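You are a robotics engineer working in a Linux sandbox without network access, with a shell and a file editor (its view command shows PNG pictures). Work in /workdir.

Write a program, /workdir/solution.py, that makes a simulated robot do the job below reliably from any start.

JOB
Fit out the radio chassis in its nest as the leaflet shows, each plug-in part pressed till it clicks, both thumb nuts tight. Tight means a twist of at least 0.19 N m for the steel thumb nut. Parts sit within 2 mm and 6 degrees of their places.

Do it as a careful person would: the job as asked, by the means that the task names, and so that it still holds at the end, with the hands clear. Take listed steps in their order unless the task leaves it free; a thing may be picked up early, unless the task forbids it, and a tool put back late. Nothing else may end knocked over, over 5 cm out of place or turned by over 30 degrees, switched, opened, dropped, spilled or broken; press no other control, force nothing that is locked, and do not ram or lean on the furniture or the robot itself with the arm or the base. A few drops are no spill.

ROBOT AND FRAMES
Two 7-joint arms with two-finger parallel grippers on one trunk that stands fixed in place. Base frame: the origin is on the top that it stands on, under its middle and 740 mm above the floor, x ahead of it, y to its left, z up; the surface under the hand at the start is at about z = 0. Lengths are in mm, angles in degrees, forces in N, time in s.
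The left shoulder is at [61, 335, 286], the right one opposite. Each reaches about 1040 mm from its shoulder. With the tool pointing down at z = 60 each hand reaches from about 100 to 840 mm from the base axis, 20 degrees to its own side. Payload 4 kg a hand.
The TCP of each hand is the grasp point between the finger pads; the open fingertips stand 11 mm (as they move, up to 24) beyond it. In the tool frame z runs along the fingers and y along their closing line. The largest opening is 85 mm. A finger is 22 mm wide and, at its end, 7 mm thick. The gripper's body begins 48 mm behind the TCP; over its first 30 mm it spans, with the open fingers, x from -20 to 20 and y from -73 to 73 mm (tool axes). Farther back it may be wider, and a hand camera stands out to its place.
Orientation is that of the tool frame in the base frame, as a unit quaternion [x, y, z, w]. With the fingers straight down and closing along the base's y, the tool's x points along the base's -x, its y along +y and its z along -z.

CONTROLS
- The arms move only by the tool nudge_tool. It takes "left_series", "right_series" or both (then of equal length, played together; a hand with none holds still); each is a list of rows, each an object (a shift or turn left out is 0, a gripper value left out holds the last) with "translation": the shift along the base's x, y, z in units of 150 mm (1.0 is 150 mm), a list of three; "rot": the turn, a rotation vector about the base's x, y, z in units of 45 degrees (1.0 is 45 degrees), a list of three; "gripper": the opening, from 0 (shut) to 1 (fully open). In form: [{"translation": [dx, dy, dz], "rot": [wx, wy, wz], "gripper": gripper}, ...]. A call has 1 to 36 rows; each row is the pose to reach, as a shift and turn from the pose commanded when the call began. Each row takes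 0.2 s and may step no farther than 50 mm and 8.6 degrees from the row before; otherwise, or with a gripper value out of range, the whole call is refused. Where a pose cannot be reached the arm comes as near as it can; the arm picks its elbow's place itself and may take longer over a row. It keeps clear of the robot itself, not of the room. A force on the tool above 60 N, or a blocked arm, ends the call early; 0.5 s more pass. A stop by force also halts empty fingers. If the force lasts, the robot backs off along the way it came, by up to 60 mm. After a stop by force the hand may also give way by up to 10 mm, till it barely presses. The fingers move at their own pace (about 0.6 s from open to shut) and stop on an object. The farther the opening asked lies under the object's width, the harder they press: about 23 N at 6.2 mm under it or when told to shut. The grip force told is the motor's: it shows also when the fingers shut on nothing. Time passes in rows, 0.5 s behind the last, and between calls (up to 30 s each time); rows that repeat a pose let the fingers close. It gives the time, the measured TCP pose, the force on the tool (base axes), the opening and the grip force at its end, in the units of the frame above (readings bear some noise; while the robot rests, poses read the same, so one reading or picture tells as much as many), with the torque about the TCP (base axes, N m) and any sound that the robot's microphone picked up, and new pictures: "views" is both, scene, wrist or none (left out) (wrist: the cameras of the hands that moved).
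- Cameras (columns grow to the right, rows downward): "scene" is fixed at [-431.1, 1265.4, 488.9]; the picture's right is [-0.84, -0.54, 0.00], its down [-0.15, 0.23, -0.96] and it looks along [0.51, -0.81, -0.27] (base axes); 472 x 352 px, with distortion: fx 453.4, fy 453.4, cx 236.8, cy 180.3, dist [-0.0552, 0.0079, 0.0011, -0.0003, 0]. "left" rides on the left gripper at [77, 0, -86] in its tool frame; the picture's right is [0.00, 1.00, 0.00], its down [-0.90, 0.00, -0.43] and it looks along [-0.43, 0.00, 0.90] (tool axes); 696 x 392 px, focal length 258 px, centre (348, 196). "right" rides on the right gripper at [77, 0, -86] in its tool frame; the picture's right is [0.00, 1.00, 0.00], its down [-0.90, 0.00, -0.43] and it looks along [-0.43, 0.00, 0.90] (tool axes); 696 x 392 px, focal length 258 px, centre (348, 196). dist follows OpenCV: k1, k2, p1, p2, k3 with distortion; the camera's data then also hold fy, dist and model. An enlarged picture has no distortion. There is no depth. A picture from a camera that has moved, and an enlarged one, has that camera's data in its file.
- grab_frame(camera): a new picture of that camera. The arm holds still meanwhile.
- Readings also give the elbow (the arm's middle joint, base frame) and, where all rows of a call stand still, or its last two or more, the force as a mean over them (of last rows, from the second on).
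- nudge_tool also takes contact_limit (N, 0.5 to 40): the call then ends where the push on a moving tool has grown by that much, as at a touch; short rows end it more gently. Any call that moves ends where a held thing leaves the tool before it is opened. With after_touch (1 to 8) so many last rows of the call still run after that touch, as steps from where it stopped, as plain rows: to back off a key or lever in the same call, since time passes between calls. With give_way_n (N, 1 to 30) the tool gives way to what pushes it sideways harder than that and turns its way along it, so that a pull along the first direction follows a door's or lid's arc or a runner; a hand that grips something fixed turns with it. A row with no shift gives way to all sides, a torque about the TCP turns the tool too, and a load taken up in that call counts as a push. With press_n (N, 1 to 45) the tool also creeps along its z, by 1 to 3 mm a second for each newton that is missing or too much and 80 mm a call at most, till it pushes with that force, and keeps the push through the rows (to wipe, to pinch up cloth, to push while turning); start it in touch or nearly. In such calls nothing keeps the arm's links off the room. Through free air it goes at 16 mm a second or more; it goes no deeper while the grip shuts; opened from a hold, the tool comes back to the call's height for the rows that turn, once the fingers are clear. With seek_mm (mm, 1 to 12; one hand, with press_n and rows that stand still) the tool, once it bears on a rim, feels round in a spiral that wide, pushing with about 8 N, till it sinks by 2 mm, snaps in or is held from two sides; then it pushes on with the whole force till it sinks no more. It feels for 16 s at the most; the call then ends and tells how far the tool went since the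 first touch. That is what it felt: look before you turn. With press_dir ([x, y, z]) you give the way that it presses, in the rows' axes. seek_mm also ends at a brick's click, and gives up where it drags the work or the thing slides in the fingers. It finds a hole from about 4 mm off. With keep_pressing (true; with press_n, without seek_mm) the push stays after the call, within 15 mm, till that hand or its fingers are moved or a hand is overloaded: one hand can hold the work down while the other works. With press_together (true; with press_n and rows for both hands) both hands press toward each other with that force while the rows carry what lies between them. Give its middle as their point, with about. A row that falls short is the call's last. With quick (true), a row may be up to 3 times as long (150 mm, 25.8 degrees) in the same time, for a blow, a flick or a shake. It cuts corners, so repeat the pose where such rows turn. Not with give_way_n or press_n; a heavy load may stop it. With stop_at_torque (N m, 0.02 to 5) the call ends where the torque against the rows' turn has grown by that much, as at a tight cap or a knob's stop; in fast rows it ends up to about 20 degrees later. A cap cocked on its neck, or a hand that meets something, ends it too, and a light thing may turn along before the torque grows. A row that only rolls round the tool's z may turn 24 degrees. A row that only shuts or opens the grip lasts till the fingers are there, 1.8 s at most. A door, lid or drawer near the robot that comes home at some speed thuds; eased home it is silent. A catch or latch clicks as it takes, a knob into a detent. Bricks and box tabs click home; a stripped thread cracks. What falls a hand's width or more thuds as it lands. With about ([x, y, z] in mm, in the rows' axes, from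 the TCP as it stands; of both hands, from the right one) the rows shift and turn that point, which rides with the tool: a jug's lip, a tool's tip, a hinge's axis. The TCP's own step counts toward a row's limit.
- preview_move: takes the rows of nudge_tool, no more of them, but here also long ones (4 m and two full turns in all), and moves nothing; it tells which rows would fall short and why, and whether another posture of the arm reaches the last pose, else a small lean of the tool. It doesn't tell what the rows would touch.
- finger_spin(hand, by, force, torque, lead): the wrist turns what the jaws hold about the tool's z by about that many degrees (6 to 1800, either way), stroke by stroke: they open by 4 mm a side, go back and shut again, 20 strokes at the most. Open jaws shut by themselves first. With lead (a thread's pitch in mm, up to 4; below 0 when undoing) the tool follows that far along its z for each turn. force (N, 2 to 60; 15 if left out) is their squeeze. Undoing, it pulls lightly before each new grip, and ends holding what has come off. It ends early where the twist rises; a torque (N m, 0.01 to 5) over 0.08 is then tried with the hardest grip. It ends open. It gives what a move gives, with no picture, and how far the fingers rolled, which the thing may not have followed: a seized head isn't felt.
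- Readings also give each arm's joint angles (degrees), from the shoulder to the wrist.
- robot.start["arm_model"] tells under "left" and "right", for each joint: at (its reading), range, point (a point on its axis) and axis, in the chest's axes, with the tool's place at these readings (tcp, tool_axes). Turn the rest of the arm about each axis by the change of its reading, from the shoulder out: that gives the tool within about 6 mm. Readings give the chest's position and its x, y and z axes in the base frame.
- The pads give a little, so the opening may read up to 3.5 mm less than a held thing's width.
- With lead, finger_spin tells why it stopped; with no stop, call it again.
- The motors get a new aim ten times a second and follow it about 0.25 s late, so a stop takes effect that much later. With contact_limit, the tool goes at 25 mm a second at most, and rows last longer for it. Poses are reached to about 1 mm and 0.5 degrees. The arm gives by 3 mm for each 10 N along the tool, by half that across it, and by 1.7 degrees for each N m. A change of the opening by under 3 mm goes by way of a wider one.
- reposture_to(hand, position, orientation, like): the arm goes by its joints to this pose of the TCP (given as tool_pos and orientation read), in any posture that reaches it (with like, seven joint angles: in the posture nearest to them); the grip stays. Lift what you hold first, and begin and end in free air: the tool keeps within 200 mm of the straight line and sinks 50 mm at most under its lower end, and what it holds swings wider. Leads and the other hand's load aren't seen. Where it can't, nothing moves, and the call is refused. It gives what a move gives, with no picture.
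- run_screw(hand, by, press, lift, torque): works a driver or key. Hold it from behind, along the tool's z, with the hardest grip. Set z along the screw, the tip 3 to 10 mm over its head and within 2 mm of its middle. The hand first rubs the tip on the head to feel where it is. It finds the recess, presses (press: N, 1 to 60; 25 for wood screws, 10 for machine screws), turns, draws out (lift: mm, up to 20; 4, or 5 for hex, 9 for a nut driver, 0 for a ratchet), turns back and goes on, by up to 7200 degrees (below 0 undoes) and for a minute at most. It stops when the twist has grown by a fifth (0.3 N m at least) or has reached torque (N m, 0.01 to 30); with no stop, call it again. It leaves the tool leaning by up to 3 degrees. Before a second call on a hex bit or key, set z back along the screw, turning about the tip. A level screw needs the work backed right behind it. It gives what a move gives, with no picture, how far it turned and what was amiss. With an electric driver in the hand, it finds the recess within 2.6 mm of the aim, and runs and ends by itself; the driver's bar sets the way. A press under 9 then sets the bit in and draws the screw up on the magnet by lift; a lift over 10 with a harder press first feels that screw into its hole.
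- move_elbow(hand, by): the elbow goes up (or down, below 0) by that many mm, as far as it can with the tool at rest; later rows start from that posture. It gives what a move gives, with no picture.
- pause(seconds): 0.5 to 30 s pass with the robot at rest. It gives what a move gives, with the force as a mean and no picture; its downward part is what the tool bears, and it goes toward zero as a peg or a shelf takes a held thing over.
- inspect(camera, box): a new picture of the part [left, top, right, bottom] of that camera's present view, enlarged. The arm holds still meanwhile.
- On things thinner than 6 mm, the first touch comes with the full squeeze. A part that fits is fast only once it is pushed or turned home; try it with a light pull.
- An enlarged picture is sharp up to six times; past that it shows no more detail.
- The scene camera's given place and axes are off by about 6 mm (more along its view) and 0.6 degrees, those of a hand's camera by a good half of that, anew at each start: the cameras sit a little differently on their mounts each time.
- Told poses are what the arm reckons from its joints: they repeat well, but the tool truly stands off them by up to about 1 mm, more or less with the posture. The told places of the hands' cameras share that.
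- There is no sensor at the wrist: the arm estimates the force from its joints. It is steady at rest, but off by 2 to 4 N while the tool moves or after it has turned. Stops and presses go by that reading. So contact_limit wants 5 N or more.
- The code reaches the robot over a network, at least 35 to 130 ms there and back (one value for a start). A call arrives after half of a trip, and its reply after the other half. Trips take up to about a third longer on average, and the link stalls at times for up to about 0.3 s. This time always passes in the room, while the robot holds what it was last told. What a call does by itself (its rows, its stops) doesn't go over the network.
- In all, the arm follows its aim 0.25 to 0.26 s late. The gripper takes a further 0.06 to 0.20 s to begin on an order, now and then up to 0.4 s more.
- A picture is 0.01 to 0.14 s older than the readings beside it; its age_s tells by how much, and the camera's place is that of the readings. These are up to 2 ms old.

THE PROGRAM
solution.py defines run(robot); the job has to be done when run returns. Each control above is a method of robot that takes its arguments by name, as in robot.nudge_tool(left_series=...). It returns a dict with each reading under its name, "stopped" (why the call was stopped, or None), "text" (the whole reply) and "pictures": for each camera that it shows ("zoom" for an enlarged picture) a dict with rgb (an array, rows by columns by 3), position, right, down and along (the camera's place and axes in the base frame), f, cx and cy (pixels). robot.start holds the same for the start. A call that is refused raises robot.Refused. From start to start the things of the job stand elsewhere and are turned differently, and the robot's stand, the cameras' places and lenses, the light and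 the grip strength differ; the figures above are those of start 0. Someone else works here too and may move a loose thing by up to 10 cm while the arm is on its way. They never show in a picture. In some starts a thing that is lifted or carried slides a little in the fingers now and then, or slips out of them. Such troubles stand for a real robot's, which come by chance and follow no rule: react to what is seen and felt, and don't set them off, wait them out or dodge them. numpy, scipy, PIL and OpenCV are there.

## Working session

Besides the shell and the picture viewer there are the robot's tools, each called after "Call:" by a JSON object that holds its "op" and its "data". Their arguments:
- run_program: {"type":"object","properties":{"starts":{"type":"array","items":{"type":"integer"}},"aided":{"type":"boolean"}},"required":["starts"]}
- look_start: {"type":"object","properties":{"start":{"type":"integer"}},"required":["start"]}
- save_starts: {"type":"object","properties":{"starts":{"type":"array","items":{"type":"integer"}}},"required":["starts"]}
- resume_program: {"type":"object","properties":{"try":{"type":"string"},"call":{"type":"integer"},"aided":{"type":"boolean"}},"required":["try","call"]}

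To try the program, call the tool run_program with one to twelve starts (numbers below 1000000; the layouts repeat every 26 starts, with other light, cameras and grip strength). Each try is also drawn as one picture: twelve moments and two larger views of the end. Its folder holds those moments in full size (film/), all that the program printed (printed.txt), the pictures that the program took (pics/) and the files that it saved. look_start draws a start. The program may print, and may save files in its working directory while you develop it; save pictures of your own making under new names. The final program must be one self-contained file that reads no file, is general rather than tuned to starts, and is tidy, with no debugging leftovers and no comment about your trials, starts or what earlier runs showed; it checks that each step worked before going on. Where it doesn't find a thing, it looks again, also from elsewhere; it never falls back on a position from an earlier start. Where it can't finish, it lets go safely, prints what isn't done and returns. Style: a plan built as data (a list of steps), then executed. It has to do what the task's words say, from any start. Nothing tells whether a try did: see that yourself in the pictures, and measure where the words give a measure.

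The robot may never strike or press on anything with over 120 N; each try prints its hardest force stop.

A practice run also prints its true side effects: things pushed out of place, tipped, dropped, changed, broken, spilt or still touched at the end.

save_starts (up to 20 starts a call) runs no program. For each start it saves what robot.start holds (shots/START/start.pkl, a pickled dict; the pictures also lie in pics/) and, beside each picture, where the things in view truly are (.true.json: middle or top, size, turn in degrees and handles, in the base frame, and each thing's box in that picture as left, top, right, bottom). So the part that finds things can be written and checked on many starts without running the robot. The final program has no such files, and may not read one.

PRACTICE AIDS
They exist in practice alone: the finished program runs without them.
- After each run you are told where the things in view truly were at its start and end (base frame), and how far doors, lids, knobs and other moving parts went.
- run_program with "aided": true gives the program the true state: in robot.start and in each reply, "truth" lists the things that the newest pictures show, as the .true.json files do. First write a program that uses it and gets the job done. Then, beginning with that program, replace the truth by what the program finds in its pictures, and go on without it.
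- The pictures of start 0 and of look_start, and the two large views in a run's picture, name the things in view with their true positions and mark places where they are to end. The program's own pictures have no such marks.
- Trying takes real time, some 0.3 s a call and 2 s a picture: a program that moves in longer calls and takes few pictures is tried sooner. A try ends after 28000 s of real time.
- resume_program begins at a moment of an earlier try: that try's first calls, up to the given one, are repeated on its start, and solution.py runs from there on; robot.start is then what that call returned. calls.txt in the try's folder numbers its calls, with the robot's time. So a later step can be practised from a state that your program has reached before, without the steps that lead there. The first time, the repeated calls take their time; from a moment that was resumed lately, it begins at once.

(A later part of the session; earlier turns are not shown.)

View /workdir/pics/m.png

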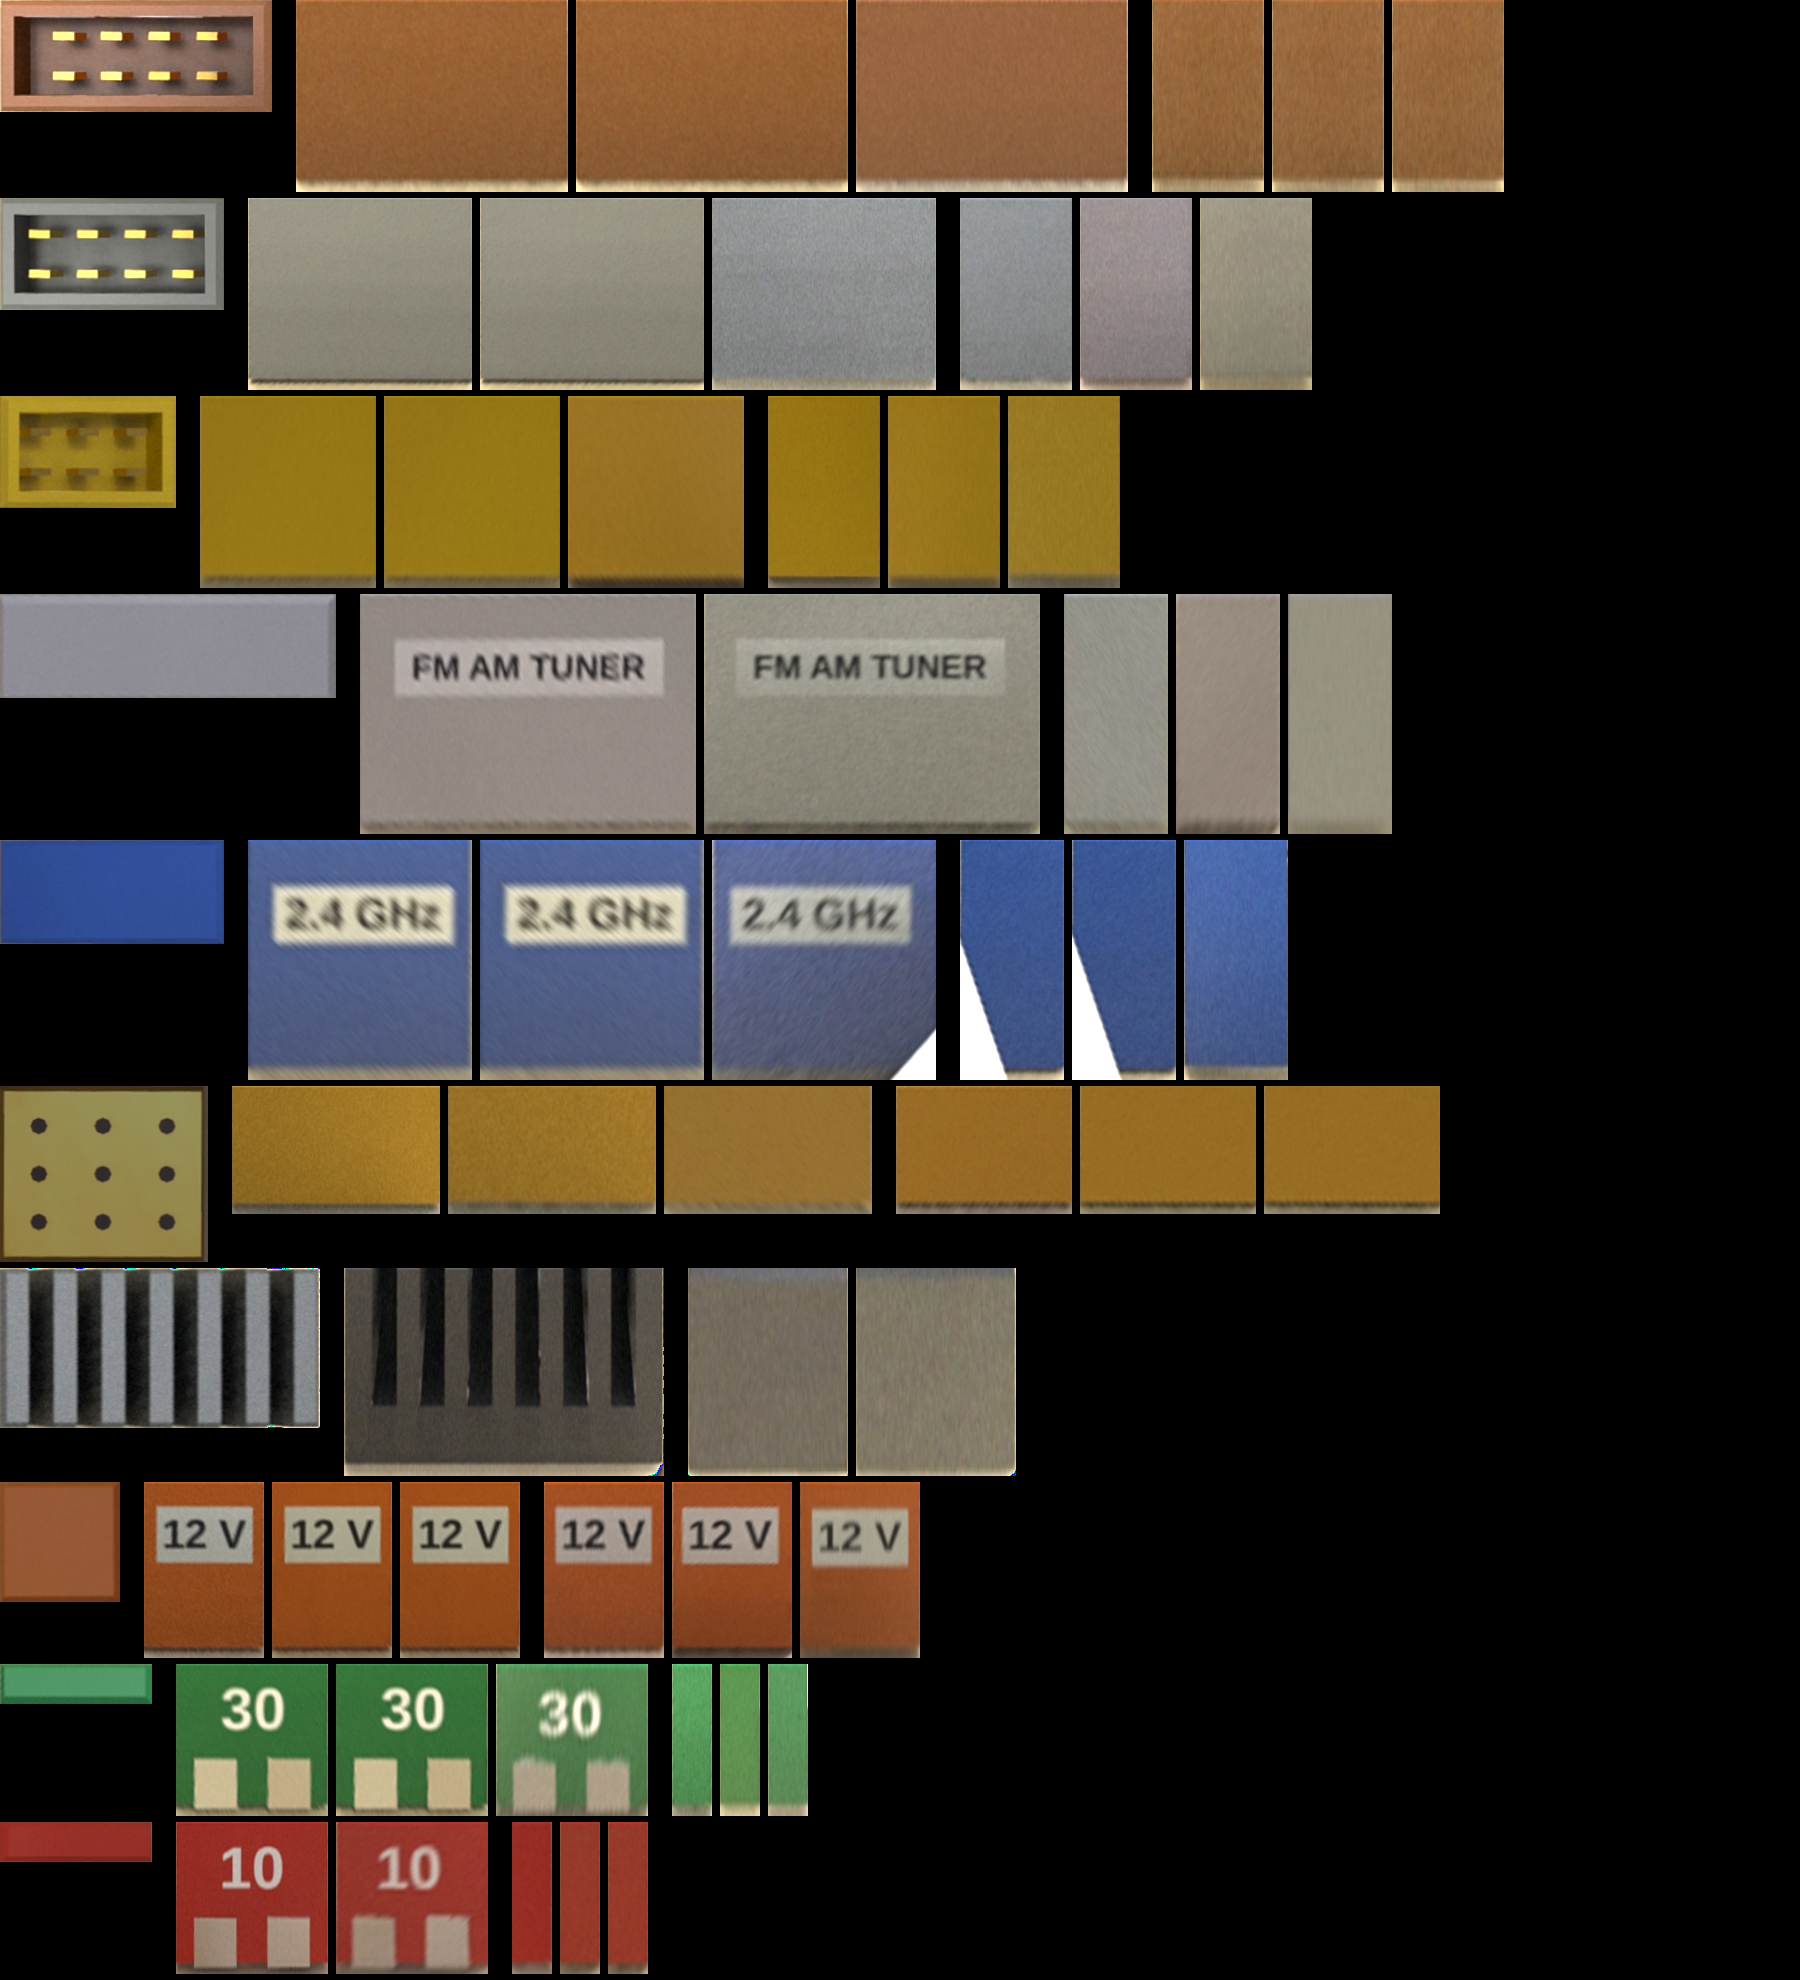

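```bash
cd /workdir && wc -l src/*.py && cat build.sh && cat src/a_head.py src/b_shape.py src/c_fit.py src/d_parts.py
```

```text
   86 src/a_head.py
  212 src/b_shape.py
   64 src/c_fit.py
  114 src/d_parts.py
  159 src/e_body.py
  196 src/f_ways.py
  185 src/g_sight.py
  132 src/h_arm.py
  239 src/i_cell.py
  253 src/j_job.py
 1640 total
#!/bin/bash
# build.sh final | MAIN
cd /workdir
if [ "$1" = final ]; then cat src/*.py | grep -v '# dev$' > solution.py; else (cat src/*.py dev/wrap.py; cat $2 </dev/null; echo "MAIN = $1") > solution.py; fi
python3 -c "import ast;ast.parse(open('solution.py').read())"
"""Fit out the radio chassis: board, plug-in parts, spacers, bridge and thumb nuts.

Lengths are in mm, angles in degrees, forces in N. A pose is a 4 x 4 matrix in the base frame.
"""
import copy
import heapq
import itertools
import re
from dataclasses import dataclass

import cv2
import numpy as np
from scipy.spatial.distance import cdist
from scipy.spatial.transform import Rotation


class Trouble(Exception):
    """An action did not give what it should have."""


# ---------------------------------------------------------------- poses

def unit(v):
    return np.asarray(v, float) / np.linalg.norm(v)


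def wrap(angle):
    return (angle + 180.0) % 360.0 - 180.0


def pose_of(shift=(0, 0, 0), turn=(0, 0, 0)):
    """The pose with that shift and rotation vector."""
    pose = np.eye(4)
    pose[:3, :3] = cv2.Rodrigues(np.radians(np.asarray(turn, float)))[0]
    pose[:3, 3] = shift
    return pose


def at(x=0.0, y=0.0, z=0.0, yaw=0.0):
    return pose_of((x, y, z), (0, 0, yaw))


def turn_of(pose):
    return Rotation.from_matrix(pose[:3, :3]).as_rotvec(degrees=True)


def yaw_of(pose):
    return np.degrees(np.arctan2(pose[1, 0], pose[0, 0]))


def tilt_of(pose):
    """The angle between a pose's z and the vertical, up or down."""
    return np.degrees(np.arccos(min(1.0, abs(pose[2, 2]))))


def inverse(pose):
    return np.linalg.inv(pose)


def apply(pose, points):
    return np.asarray(points, float) @ pose[:3, :3].T + pose[:3, 3]


def shifted(pose, by):
    """The pose moved along the base's axes."""
    return pose_of(by) @ pose


def gap(a, b):
    """The distance and the angle between two poses."""
    return np.linalg.norm(a[:3, 3] - b[:3, 3]), np.linalg.norm(turn_of(inverse(a) @ b))


def between(a, b, share):
    pose = pose_of(turn=share * turn_of(b @ inverse(a))) @ a
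    pose[:3, 3] = a[:3, 3] + share * (b[:3, 3] - a[:3, 3])
    return pose


def corners(low, high):
    return np.array(list(itertools.product(*zip(low, high))), float)


X, Y, Z = np.eye(3)
DOWN = pose_of(turn=(0, 180, 0))


# ---------------------------------------------------------------- shapes and their fit to pictures

class Shape:
    """A rigid thing as points on its edges, and boxes that hide what lies behind them.

    Each point has a tangent, the normals of the two faces that meet there, a sign (1: the first
    face is the lighter in red, -1: the darker, 0: either) and a flag for smooth sides, which show
    only as an outline.
    """

    def __init__(self, step):
        self.step = step
        self.rows = np.zeros((0, 14))
        self.boxes = np.zeros((0, 2, 3))

    def line(self, a, b, face, other, sign=0, smooth=False):
        a, b = np.asarray(a, float), np.asarray(b, float)
        count = max(1, round(np.linalg.norm(b - a) / self.step))
        points = a + np.outer((np.arange(count) + 0.5) / count, b - a)
        rest = np.tile(np.r_[unit(b - a), face, other, sign, smooth], (count, 1))
        self.rows = np.vstack([self.rows, np.hstack([points, rest])])
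        return self

    def rect(self, x, y, length, width, z, sign=0, face=Z, outward=1):
        for out, half, along, reach in ((X, length / 2, Y, width / 2), (Y, width / 2, X, length / 2)):
            for side in (1, -1):
                middle = np.array([x, y, z]) + side * half * out
                self.line(middle - reach * along, middle + reach * along, face, outward * side * out, sign)
        return self

    def circle(self, x, y, diameter, z, sign=0, face=Z, outward=1):
        count = max(12, round(np.pi * diameter / self.step))
        for angle in np.arange(count) * 2 * np.pi / count:
            out = np.array([np.cos(angle), np.sin(angle), 0])
            point, along = np.array([x, y, z]) + out * diameter / 2, np.cross(Z, out) * 0.01
            self.line(point - along, point + along, face, outward * out, sign)
        return self

    def block(self, x, y, length, width, low, high):
        box = [[x - length / 2, y - width / 2, low], [x + length / 2, y + width / 2, high]]
        self.boxes = np.concatenate([self.boxes, [box]])
        return self

    def box(self, x, y, length, width, low, high):
        self.rect(x, y, length, width, high).rect(x, y, length, width, low, face=-Z)
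        for i, j in itertools.product((1, -1), repeat=2):
            px, py = x + i * length / 2, y + j * width / 2
            self.line((px, py, low), (px, py, high), i * X, j * Y)
        return self.block(x, y, length, width, low, high)

    def cylinder(self, x, y, diameter, low, high):
        self.circle(x, y, diameter, high).circle(x, y, diameter, low, face=-Z)
        for angle in np.arange(36) * 10.0:
            px, py, _ = apply(at(x, y, 0, angle), X * diameter / 2)
            self.line((px, py, low), (px, py, high), at(yaw=angle - 5)[:3, 0], at(yaw=angle + 5)[:3, 0], smooth=True)
        return self.block(x, y, 0.7 * diameter, 0.7 * diameter, low, high)

    def joined(self, other, pose, edges=True):
        """This shape with another one added; the pose turns it by right angles at most."""
        both = Shape(self.step)
        rows = other.rows[:None if edges else 0].copy()
        rows[:, :3] = apply(pose, rows[:, :3])
        rows[:, 3:12] = (rows[:, 3:12].reshape(-1, 3) @ pose[:3, :3].T).reshape(-1, 9)
        both.rows = np.vstack([self.rows, rows])
        both.boxes = np.concatenate([self.boxes, np.sort(apply(pose, other.boxes), axis=1)])
        return both

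    def seen_from(self, eye):
        """The rows that show from a point given in the shape's own frame."""
        sight = eye - self.rows[:, :3]
        facing = np.stack([(sight * self.rows[:, k:k + 3]).sum(1) > 0 for k in (6, 9)])
        shown = np.where(self.rows[:, 13] > 0, facing[0] != facing[1], facing.any(0))
        rows, sight = self.rows[shown], sight[shown]
        if not len(self.boxes):
            return rows
        inner = self.boxes + [[0.15], [-0.15]]
        cuts = (inner[None] - rows[:, None, None, :3]) / (sight + 1e-9)[:, None, None]
        enter, leave = cuts.min(2).max(2), cuts.max(2).min(2)
        return rows[~((leave > np.maximum(enter, 0)) & (enter < 1)).any(1)]


def tint_of(rgb):
    """A colour as red against green, blue against green and brightness, all in logarithms."""
    logs = np.log(rgb + 8.0)
    return np.stack([logs[..., 0] - logs[..., 1], logs[..., 2] - logs[..., 1], logs.mean(-1)], -1)


def is_bare(tints):
    return (np.hypot(1.5 * tints[..., 0], tints[..., 1]) < 0.085) & (tints[..., 2] > -0.8) & (tints[..., 2] < 0.5)


class View:
    """A picture with its camera; `hidden` marks the pixels that are of no use."""

    def __init__(self, picture, mount=None):
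        self.rgb = np.asarray(picture["rgb"], np.float32)
        if picture.get("dist") is not None:
            lens = [[picture["f"], 0, picture["cx"] - 0.5], [0, picture["fy"], picture["cy"] - 0.5], [0, 0, 1]]
            self.rgb = cv2.undistort(self.rgb, np.array(lens), np.array(picture["dist"], float))
        self.told = np.eye(4)
        self.told[:3] = np.array([picture[k] for k in ("right", "down", "along", "position")]).T
        self.told[:3, :3] = Rotation.from_matrix(self.told[:3, :3]).as_matrix()
        self.pose = self.told if mount is None else self.told @ mount
        self.f = picture["f"]
        self.middle = np.array([picture["cx"], picture["cy"]]) - 0.5
        self.hidden = np.zeros(self.rgb.shape[:2], np.uint8)
        self.soft = cv2.GaussianBlur(self.rgb, (0, 0), 0.8)
        self.fields = {}
        self.tints = self.bare = None

    def compare(self, bench):
        """Sets each pixel's tint against the bench's, and marks those that show bare bench."""
        self.tints = tint_of(self.soft) - np.float32(bench)
        alike = is_bare(self.tints) & (self.hidden == 0)
        if alike.mean() > 0.1:
            self.tints -= np.median(self.tints[alike][::7], 0)
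        self.bare = is_bare(self.tints)
        return self

    def silhouette(self):
        """This view with bare bench light and all else dark."""
        plain = copy.copy(self)
        plain.soft = cv2.GaussianBlur(np.repeat(self.bare[..., None] * np.float32(100), 3, 2), (0, 0), 1.0)
        return plain

    def pixels(self):
        return np.stack(np.indices(self.hidden.shape)[::-1], -1)

    def read(self, layer, pixels):
        """The values of a layer of the picture at some pixels."""
        return layer[np.rint(pixels[..., 1]).astype(int).clip(0, len(layer) - 1),
                     np.rint(pixels[..., 0]).astype(int).clip(0, layer.shape[1] - 1)]

    @property
    def eye(self):
        return self.pose[:3, 3]

    def project(self, points, camera=None):
        local = apply(inverse(self.pose if camera is None else camera), points)
        return self.middle + self.f * local[..., :2] / np.maximum(local[..., 2:], 1.0)

    def on_plane(self, pixels, z):
        """Where the rays of some pixels meet the level z."""
        flat = (np.asarray(pixels, float) - self.middle) / self.f
        rays = np.concatenate([flat, np.ones(flat.shape[:-1] + (1,))], -1) @ self.pose[:3, :3].T
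        return self.eye + rays * (z - self.eye[2]) / np.minimum(rays[..., 2:], -1e-3)

    def scale(self, point):
        """Pixels per mm at a point."""
        return self.f / max(20.0, (point - self.eye) @ self.pose[:3, 2])

    def shows(self, pixels, margin=0):
        inside = ((pixels >= margin) & (pixels < np.array(self.hidden.shape[::-1]) - margin)).all(-1)
        return inside & (self.read(self.hidden, pixels) == 0)

    def cover(self, points, margin, layer=None):
        """A layer in which the outline of some points is filled, with a margin (mm) round it."""
        layer = np.zeros_like(self.hidden) if layer is None else layer
        depths = (points - self.eye) @ self.pose[:3, 2]
        ahead, behind = depths > 10, depths <= 10
        shares = (depths[ahead, None] - 10) / (depths[ahead, None] - depths[behind])
        cuts = points[ahead, None] + shares[..., None] * (points[behind] - points[ahead, None])
        if ahead.any():
            hull = cv2.convexHull(np.rint(self.project(np.vstack([points[ahead], *cuts]))).astype(np.int32))
            cv2.fillConvexPoly(layer, hull, 1)
            cv2.polylines(layer, [hull], True, 1, 1 + min(80, int(2 * margin * self.f / depths[ahead].max())))
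        return layer

    def hide(self, points, margin=2.0):
        self.cover(points, margin, self.hidden)

    def colours(self, pixels):
        pixels = np.asarray(pixels, np.float32)
        flat = pixels.reshape(len(pixels), -1, 2)
        return cv2.remap(self.soft, flat, None, cv2.INTER_LINEAR,
                         borderMode=cv2.BORDER_REPLICATE).reshape(pixels.shape[:-1] + (3,))

    def outline(self, shape, pose):
        """The rows of a shape that face the camera, their pixels and their outward normals there."""
        rows = shape.seen_from(apply(inverse(pose), self.eye))
        pixels = self.project(apply(pose, rows[:, :3]))
        along = self.project(apply(pose, rows[:, :3] + 0.1 * rows[:, 3:6])) - pixels
        out = self.project(apply(pose, rows[:, :3] + 0.1 * rows[:, 9:12])) - pixels
        normals = along[:, ::-1] * [1, -1] / (np.linalg.norm(along, axis=1, keepdims=True) + 1e-9)
        return rows, pixels, normals * np.where((normals * out).sum(1) < 0, -1, 1)[:, None]

    def match(self, shape, pose, reach):
        """For a shape's edge points: the best step in colour within reach (mm) across each."""
        rows, pixels, normals = self.outline(shape, pose)
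        keep = self.shows(pixels, 3)
        rows, pixels, normals = rows[keep], pixels[keep], normals[keep]
        if not len(rows):
            return np.zeros((0, 3)), normals, np.zeros(0), np.zeros(0)
        spread = max(1.2, reach * self.scale(apply(pose, rows[:, :3].mean(0))) / 2)
        offsets = np.arange(-int(2 * spread) - 3, int(2 * spread) + 4)
        across = pixels[:, None] + offsets[None, :, None] * normals[:, None]
        aside = normals[:, None, ::-1] * [1.5, -1.5]
        profile = (self.colours(across) + self.colours(across + aside) + self.colours(across - aside)) / 3
        steps = profile[:, :-2] - profile[:, 2:]
        sign = rows[:, 12:13]
        strength = np.where(sign == 0, np.linalg.norm(steps @ CONTRAST, axis=2), np.maximum(0, sign * steps[..., 0]))
        before, here, after = strength[:, :-2], strength[:, 1:-1], strength[:, 2:]
        peaks = np.where((here >= before) & (here > after) & (here > 4.0), here, 0)
        best = (np.sqrt(peaks) * np.exp(-0.5 * (offsets[2:-2] / spread) ** 2)).argmax(1)
        pick = np.arange(len(rows)), best
        fine = 0.5 * (before[pick] - after[pick]) / np.minimum(before[pick] - 2 * here[pick] + after[pick], -1e-6)
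        found = (pixels * normals).sum(1) + offsets[2:-2][best] + fine.clip(-1, 1)
        return rows[:, :3], normals, found, np.minimum(1.0, peaks[pick] / 12.0)


CONTRAST = np.array([[0.33, 0.34, 0.33], [0.9, -0.9, 0.0], [0.45, 0.45, -0.9]]).T


def fit(views, shape, place, slack, reaches):
    """Fits numbers x, each within about its slack of 0, so that place(x, view) puts the shape on its edges.

    Gives x and the share of the shape's visible edge points that then lie on an edge.
    """
    slack = np.asarray(slack, float)
    x = np.zeros(len(slack))
    for reach in reaches:
        poses = [place(x * slack, view) for view in views]
        matches = [view.match(shape, pose, reach) for view, pose in zip(views, poses)]
        spreads = [max(0.5, reach * view.scale(pose[:3, 3]) / 4) for view, pose in zip(views, poses)]
        weight = np.concatenate([match[3] for match in matches])

        def misses(guess):
            return np.concatenate([
                ((view.project(apply(place(guess * slack, view), points)) * normals).sum(1) - found) / spread
                for view, (points, normals, found, _), spread in zip(views, matches, spreads)])

        miss = misses(x)
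        slopes = np.stack([(misses(x + 1e-3 * step) - miss) / 1e-3 for step in np.eye(len(x))], 1)
        start = x
        for _ in range(5):
            now = miss + slopes @ (x - start)
            trust = 0.2 * weight / (1 + now ** 2)
            x = x - np.linalg.solve(slopes.T @ (slopes * trust[:, None]) + np.eye(len(x)), slopes.T @ (trust * now) + x)
    return x * slack, (weight / (1 + (misses(x) / 2) ** 4)).sum() / max(20, len(weight))


def refine(views, shape, pose, slack, reaches):
    """The pose of a shape near a guess; slack holds three shifts and three turns in its own axes."""
    x, quality = fit(views, shape, lambda x, _: pose @ pose_of(x[:3], x[3:]), slack, reaches)
    return pose @ pose_of(x[:3], x[3:]), quality


def edge_field(view, shrink):
    """How clearly an edge runs through each pixel of a shrunken view, for eight directions."""
    if shrink not in view.fields:
        small = cv2.resize(view.soft, None, fx=1 / shrink, fy=1 / shrink, interpolation=cv2.INTER_AREA) @ np.float32(CONTRAST)
        across, down = (cv2.Sobel(small, cv2.CV_32F, k, 1 - k) / 4 for k in (1, 0))
        slopes = np.stack([np.linalg.norm(across * np.cos(a) + down * np.sin(a), axis=2) for a in np.arange(8) * np.pi / 8])
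        clear = np.clip((slopes - np.roll(slopes, 4, axis=0) * 1.5 - 2) / 16, 0, 1).astype(np.float32)
        view.fields[shrink] = np.stack([cv2.GaussianBlur(layer, (0, 0), 0.7) for layer in clear])
    return view.fields[shrink]


def search(view, shape, guesses, radius, step):
    """Slides each guess over a level grid; gives (score, pose) for its best place, the best first."""
    line = np.arange(-round(radius / step), round(radius / step) + 1) * step
    shifts = np.array([(x, y, 0) for x in line for y in line], float)
    shrink = max(1, round(0.7 * step * view.scale(guesses[0][:3, 3])))
    edges = edge_field(view, shrink)
    results = []
    for pose in guesses:
        rows, _, normals = view.outline(shape, pose)
        thin = max(1, len(rows) // 120)
        rows, normals = rows[::thin], normals[::thin]
        pixels = view.project(apply(pose, rows[:, :3]) + shifts[:, None])
        direction = np.rint(np.arctan2(normals[:, 1], normals[:, 0]) * 8 / np.pi).astype(int) % 8
        u, v = (((pixels[..., k] + 0.5) / shrink).astype(int).clip(0, edges.shape[2 - k] - 1) for k in (0, 1))
        scores = np.where(view.shows(pixels), edges[direction, v, u], 0.15).mean(1)
        results.append((scores.max(), shifted(pose, shifts[scores.argmax()])))
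    return sorted(results, key=lambda result: -result[0])


# ---------------------------------------------------------------- the things of the job and the plan

@dataclass(eq=False)
class Kind:
    """A kind of thing, in its own frame: the origin under its middle, x along it, z up."""
    name: str
    size: tuple                 # length, width, height
    tint: tuple                 # the colour of its top against the bench's, see tint_of
    tips: float = 10.0          # the height of the fingertips that hold it
    rim: float = 7.0            # the height up to which the fingers must leave it free when it is fitted
    symmetry: int = 180         # a turn that leaves it the same; 30 stands for a round thing
    shape: Shape = None
    blocks: tuple = None        # the room that it takes, as (x, y, length, width, low, high); the last is held

    def __post_init__(self):
        length, width, height = self.size
        self.shape = self.shape or Shape(0.7).box(0, 0, length, width, 0, height)
        self.blocks = self.blocks or ((0, 0, length, width, 0, height),)

    def outer(self, margin=0.0):
        """The corners of the box round it."""
        length, width, height = self.size
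        return corners((-length / 2 - margin, -width / 2 - margin, 0), (length / 2 + margin, width / 2 + margin, height))


@dataclass(eq=False)
class Thing:
    kind: Kind
    pose: np.ndarray
    fitted: bool = False


@dataclass(eq=False)
class Step:
    title: str
    action: str                 # lay, plug or screw
    kind: Kind
    place: tuple                # where its origin belongs, in the chassis's frame


BOARD_LEVEL, SOCKET_LEVEL, BRIDGE_LEVEL, NUT_LEVEL, STUD_TOP, STUD_X = 20.0, 21.6, 52.6, 57.6, 68.0, 72.0
RED_PIN = np.array([-77.0, 60.0, 24.0])

BROWN = Kind("brown power connector", (34, 14, 24), (0.27, -0.22, -0.95))
GREY = Kind("grey speaker connector", (28, 14, 24), (-0.05, 0.15, -0.52))
YELLOW = Kind("yellow phone connector", (22, 14, 24), (0.13, -1.02, -0.42))
TUNER = Kind("silver tuner", (42, 13, 30), (-0.09, 0.19, 0.10), tips=16)
WIRELESS = Kind("blue wireless module", (28, 13, 30), (-0.41, 0.72, -0.42), tips=16)
CAN = Kind("gold shield can", (26, 22, 16), (0.14, -0.53, -0.28), tips=8, rim=5)
SINK = Kind("black heat sink", (40, 20, 26), (-0.07, 0.19, -1.4), tips=12)
RELAY = Kind("orange relay", (15, 15, 22), (0.49, -0.45, -0.30), symmetry=90)
GREEN_FUSE = Kind("green blade fuse", (19, 5, 19), (-0.72, -0.27, -0.48))
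RED_FUSE = Kind("red blade fuse", (19, 5, 19), (0.85, 0.05, -0.55))
SPACER = Kind("white spacer", (14, 14, 31), (-0.07, 0.14, 0.29), tips=21, symmetry=30,
              shape=Shape(0.6).cylinder(0, 0, 14, 0, 31).circle(0, 0, 6.6, 31, outward=-1))
NUT = Kind("steel thumb nut", (25, 25, 17), (-0.07, 0.18, 0.09), tips=10.5, symmetry=30,
           shape=Shape(0.6).circle(0, 0, 23.4, 17).circle(0, 0, 6.5, 17, 1, outward=-1))

SOCKETS = [(BROWN, -46, 50), (GREY, 2, 50), (YELLOW, 46, 50), (TUNER, -34, 0), (WIRELESS, 37, 0), (CAN, -14, -47),
           (SINK, -56, -47), (RELAY, 16, -47), (RELAY, 40, -47), (GREEN_FUSE, 67, -30), (RED_FUSE, 67, -56)]


def bridge_shape():
    shape = Shape(1.5).rect(0, 0, 166, 18, 5).rect(0, 0, 98.6, 10.9, 16)
    shape.step = 0.5
    for x in (STUD_X, -STUD_X):
        shape.circle(x, 0, 7.5, 5, 1, outward=-1)
    return shape.block(0, 0, 99, 11, 5, 16).block(0, 0, 166, 18, 0, 5)


def board_shape():
    shape = Shape(2.0).rect(0, 0, 166, 136, 1.2, -1).circle(*RED_PIN[:2], 10, 1.6, 1)
    shape.circle(STUD_X, 0, 6.8, 1.6).circle(-STUD_X, 0, 6.8, 1.6).rect(5, 0, 18.4, 11.8, 23.65, 1)
    for kind, x, y in SOCKETS:
        socket = x, y, kind.size[0] + 5.8, kind.size[1] + 5.8
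        shape.rect(*socket, 1.6 + kind.rim, 1).block(*socket, 1.6, 1.6 + kind.rim)
    return shape.block(5, 0, 17, 17, 2, 23)


CHASSIS_WALLS = [wall for s in (1, -1) for wall in ((0, 74 * s, 178, 2, 10, 24.9), (88 * s, 0, 2, 150, 10, 24.9))]
CLAMPS = [(96.65 * i, 59 * j, 13.7, 21.6, 10, 18.7) for i in (1, -1) for j in (1, -1)]
STUDS = [(STUD_X * s, 0, 6, 6, 14, STUD_TOP) for s in (1, -1)]


def chassis_shape():
    shape = Shape(2.5).rect(0, 0, 178, 150, 25).rect(0, 0, 173.7, 145.8, 25, 1, outward=-1)
    shape.rect(0, 0, 172.6, 144.1, 14, 1).rect(0, 0, 209.6, 181.8, 10.9, 1)
    shape.step = 1.0
    for wall, clamp in zip(CHASSIS_WALLS, CLAMPS):
        shape.block(*wall).block(*clamp).rect(*clamp[:4], clamp[5])
        shape.circle(*np.sign(clamp[:2]) * [77, 60], 10, 20)
    for i in (1, -1):
        shape.circle(0, 45 * i, 10, 20).circle(STUD_X * i, 0, 4, STUD_TOP)
    return shape.circle(0, 0, 10, 20)


BRIDGE = Kind("hold-down bridge", (166, 18, 16), (-0.08, 0.18, 0.36), tips=7, rim=5, shape=bridge_shape(),
              blocks=((0, 0, 166, 18, 0, 5), (0, 0, 100, 12, 5, 16)))
BOARD = Kind("green main board", (166, 136, 24), (-0.43, -0.2, -0.73), tips=9.6, rim=3, symmetry=360,
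             shape=board_shape(), blocks=((0, 0, 166, 136, 0, 2), (5, 0, 18, 20, 2, 23.6)))
CHASSIS = Kind("chassis", (210, 182, 25), (-0.08, 0.18, 0.2), shape=chassis_shape(),
               blocks=((0, 0, 210, 182, 0, 11), *CHASSIS_WALLS, *CLAMPS, *STUDS))

PLAN = [
    Step("board onto the studs, red ring over the red pin", "lay", BOARD, (0, 0, BOARD_LEVEL)),
    *[Step(f"{kind.name} into its socket", "plug", kind, (x, y, SOCKET_LEVEL)) for kind, x, y in SOCKETS],
    Step("first spacer onto its stud", "lay", SPACER, (-STUD_X, 0, SOCKET_LEVEL)),
    Step("second spacer onto its stud", "lay", SPACER, (STUD_X, 0, SOCKET_LEVEL)),
    Step("bridge onto the spacers", "lay", BRIDGE, (0, 0, BRIDGE_LEVEL)),
    Step("first thumb nut tight", "screw", NUT, (-STUD_X, 0, NUT_LEVEL)),
    Step("second thumb nut tight", "screw", NUT, (STUD_X, 0, NUT_LEVEL)),
]
```

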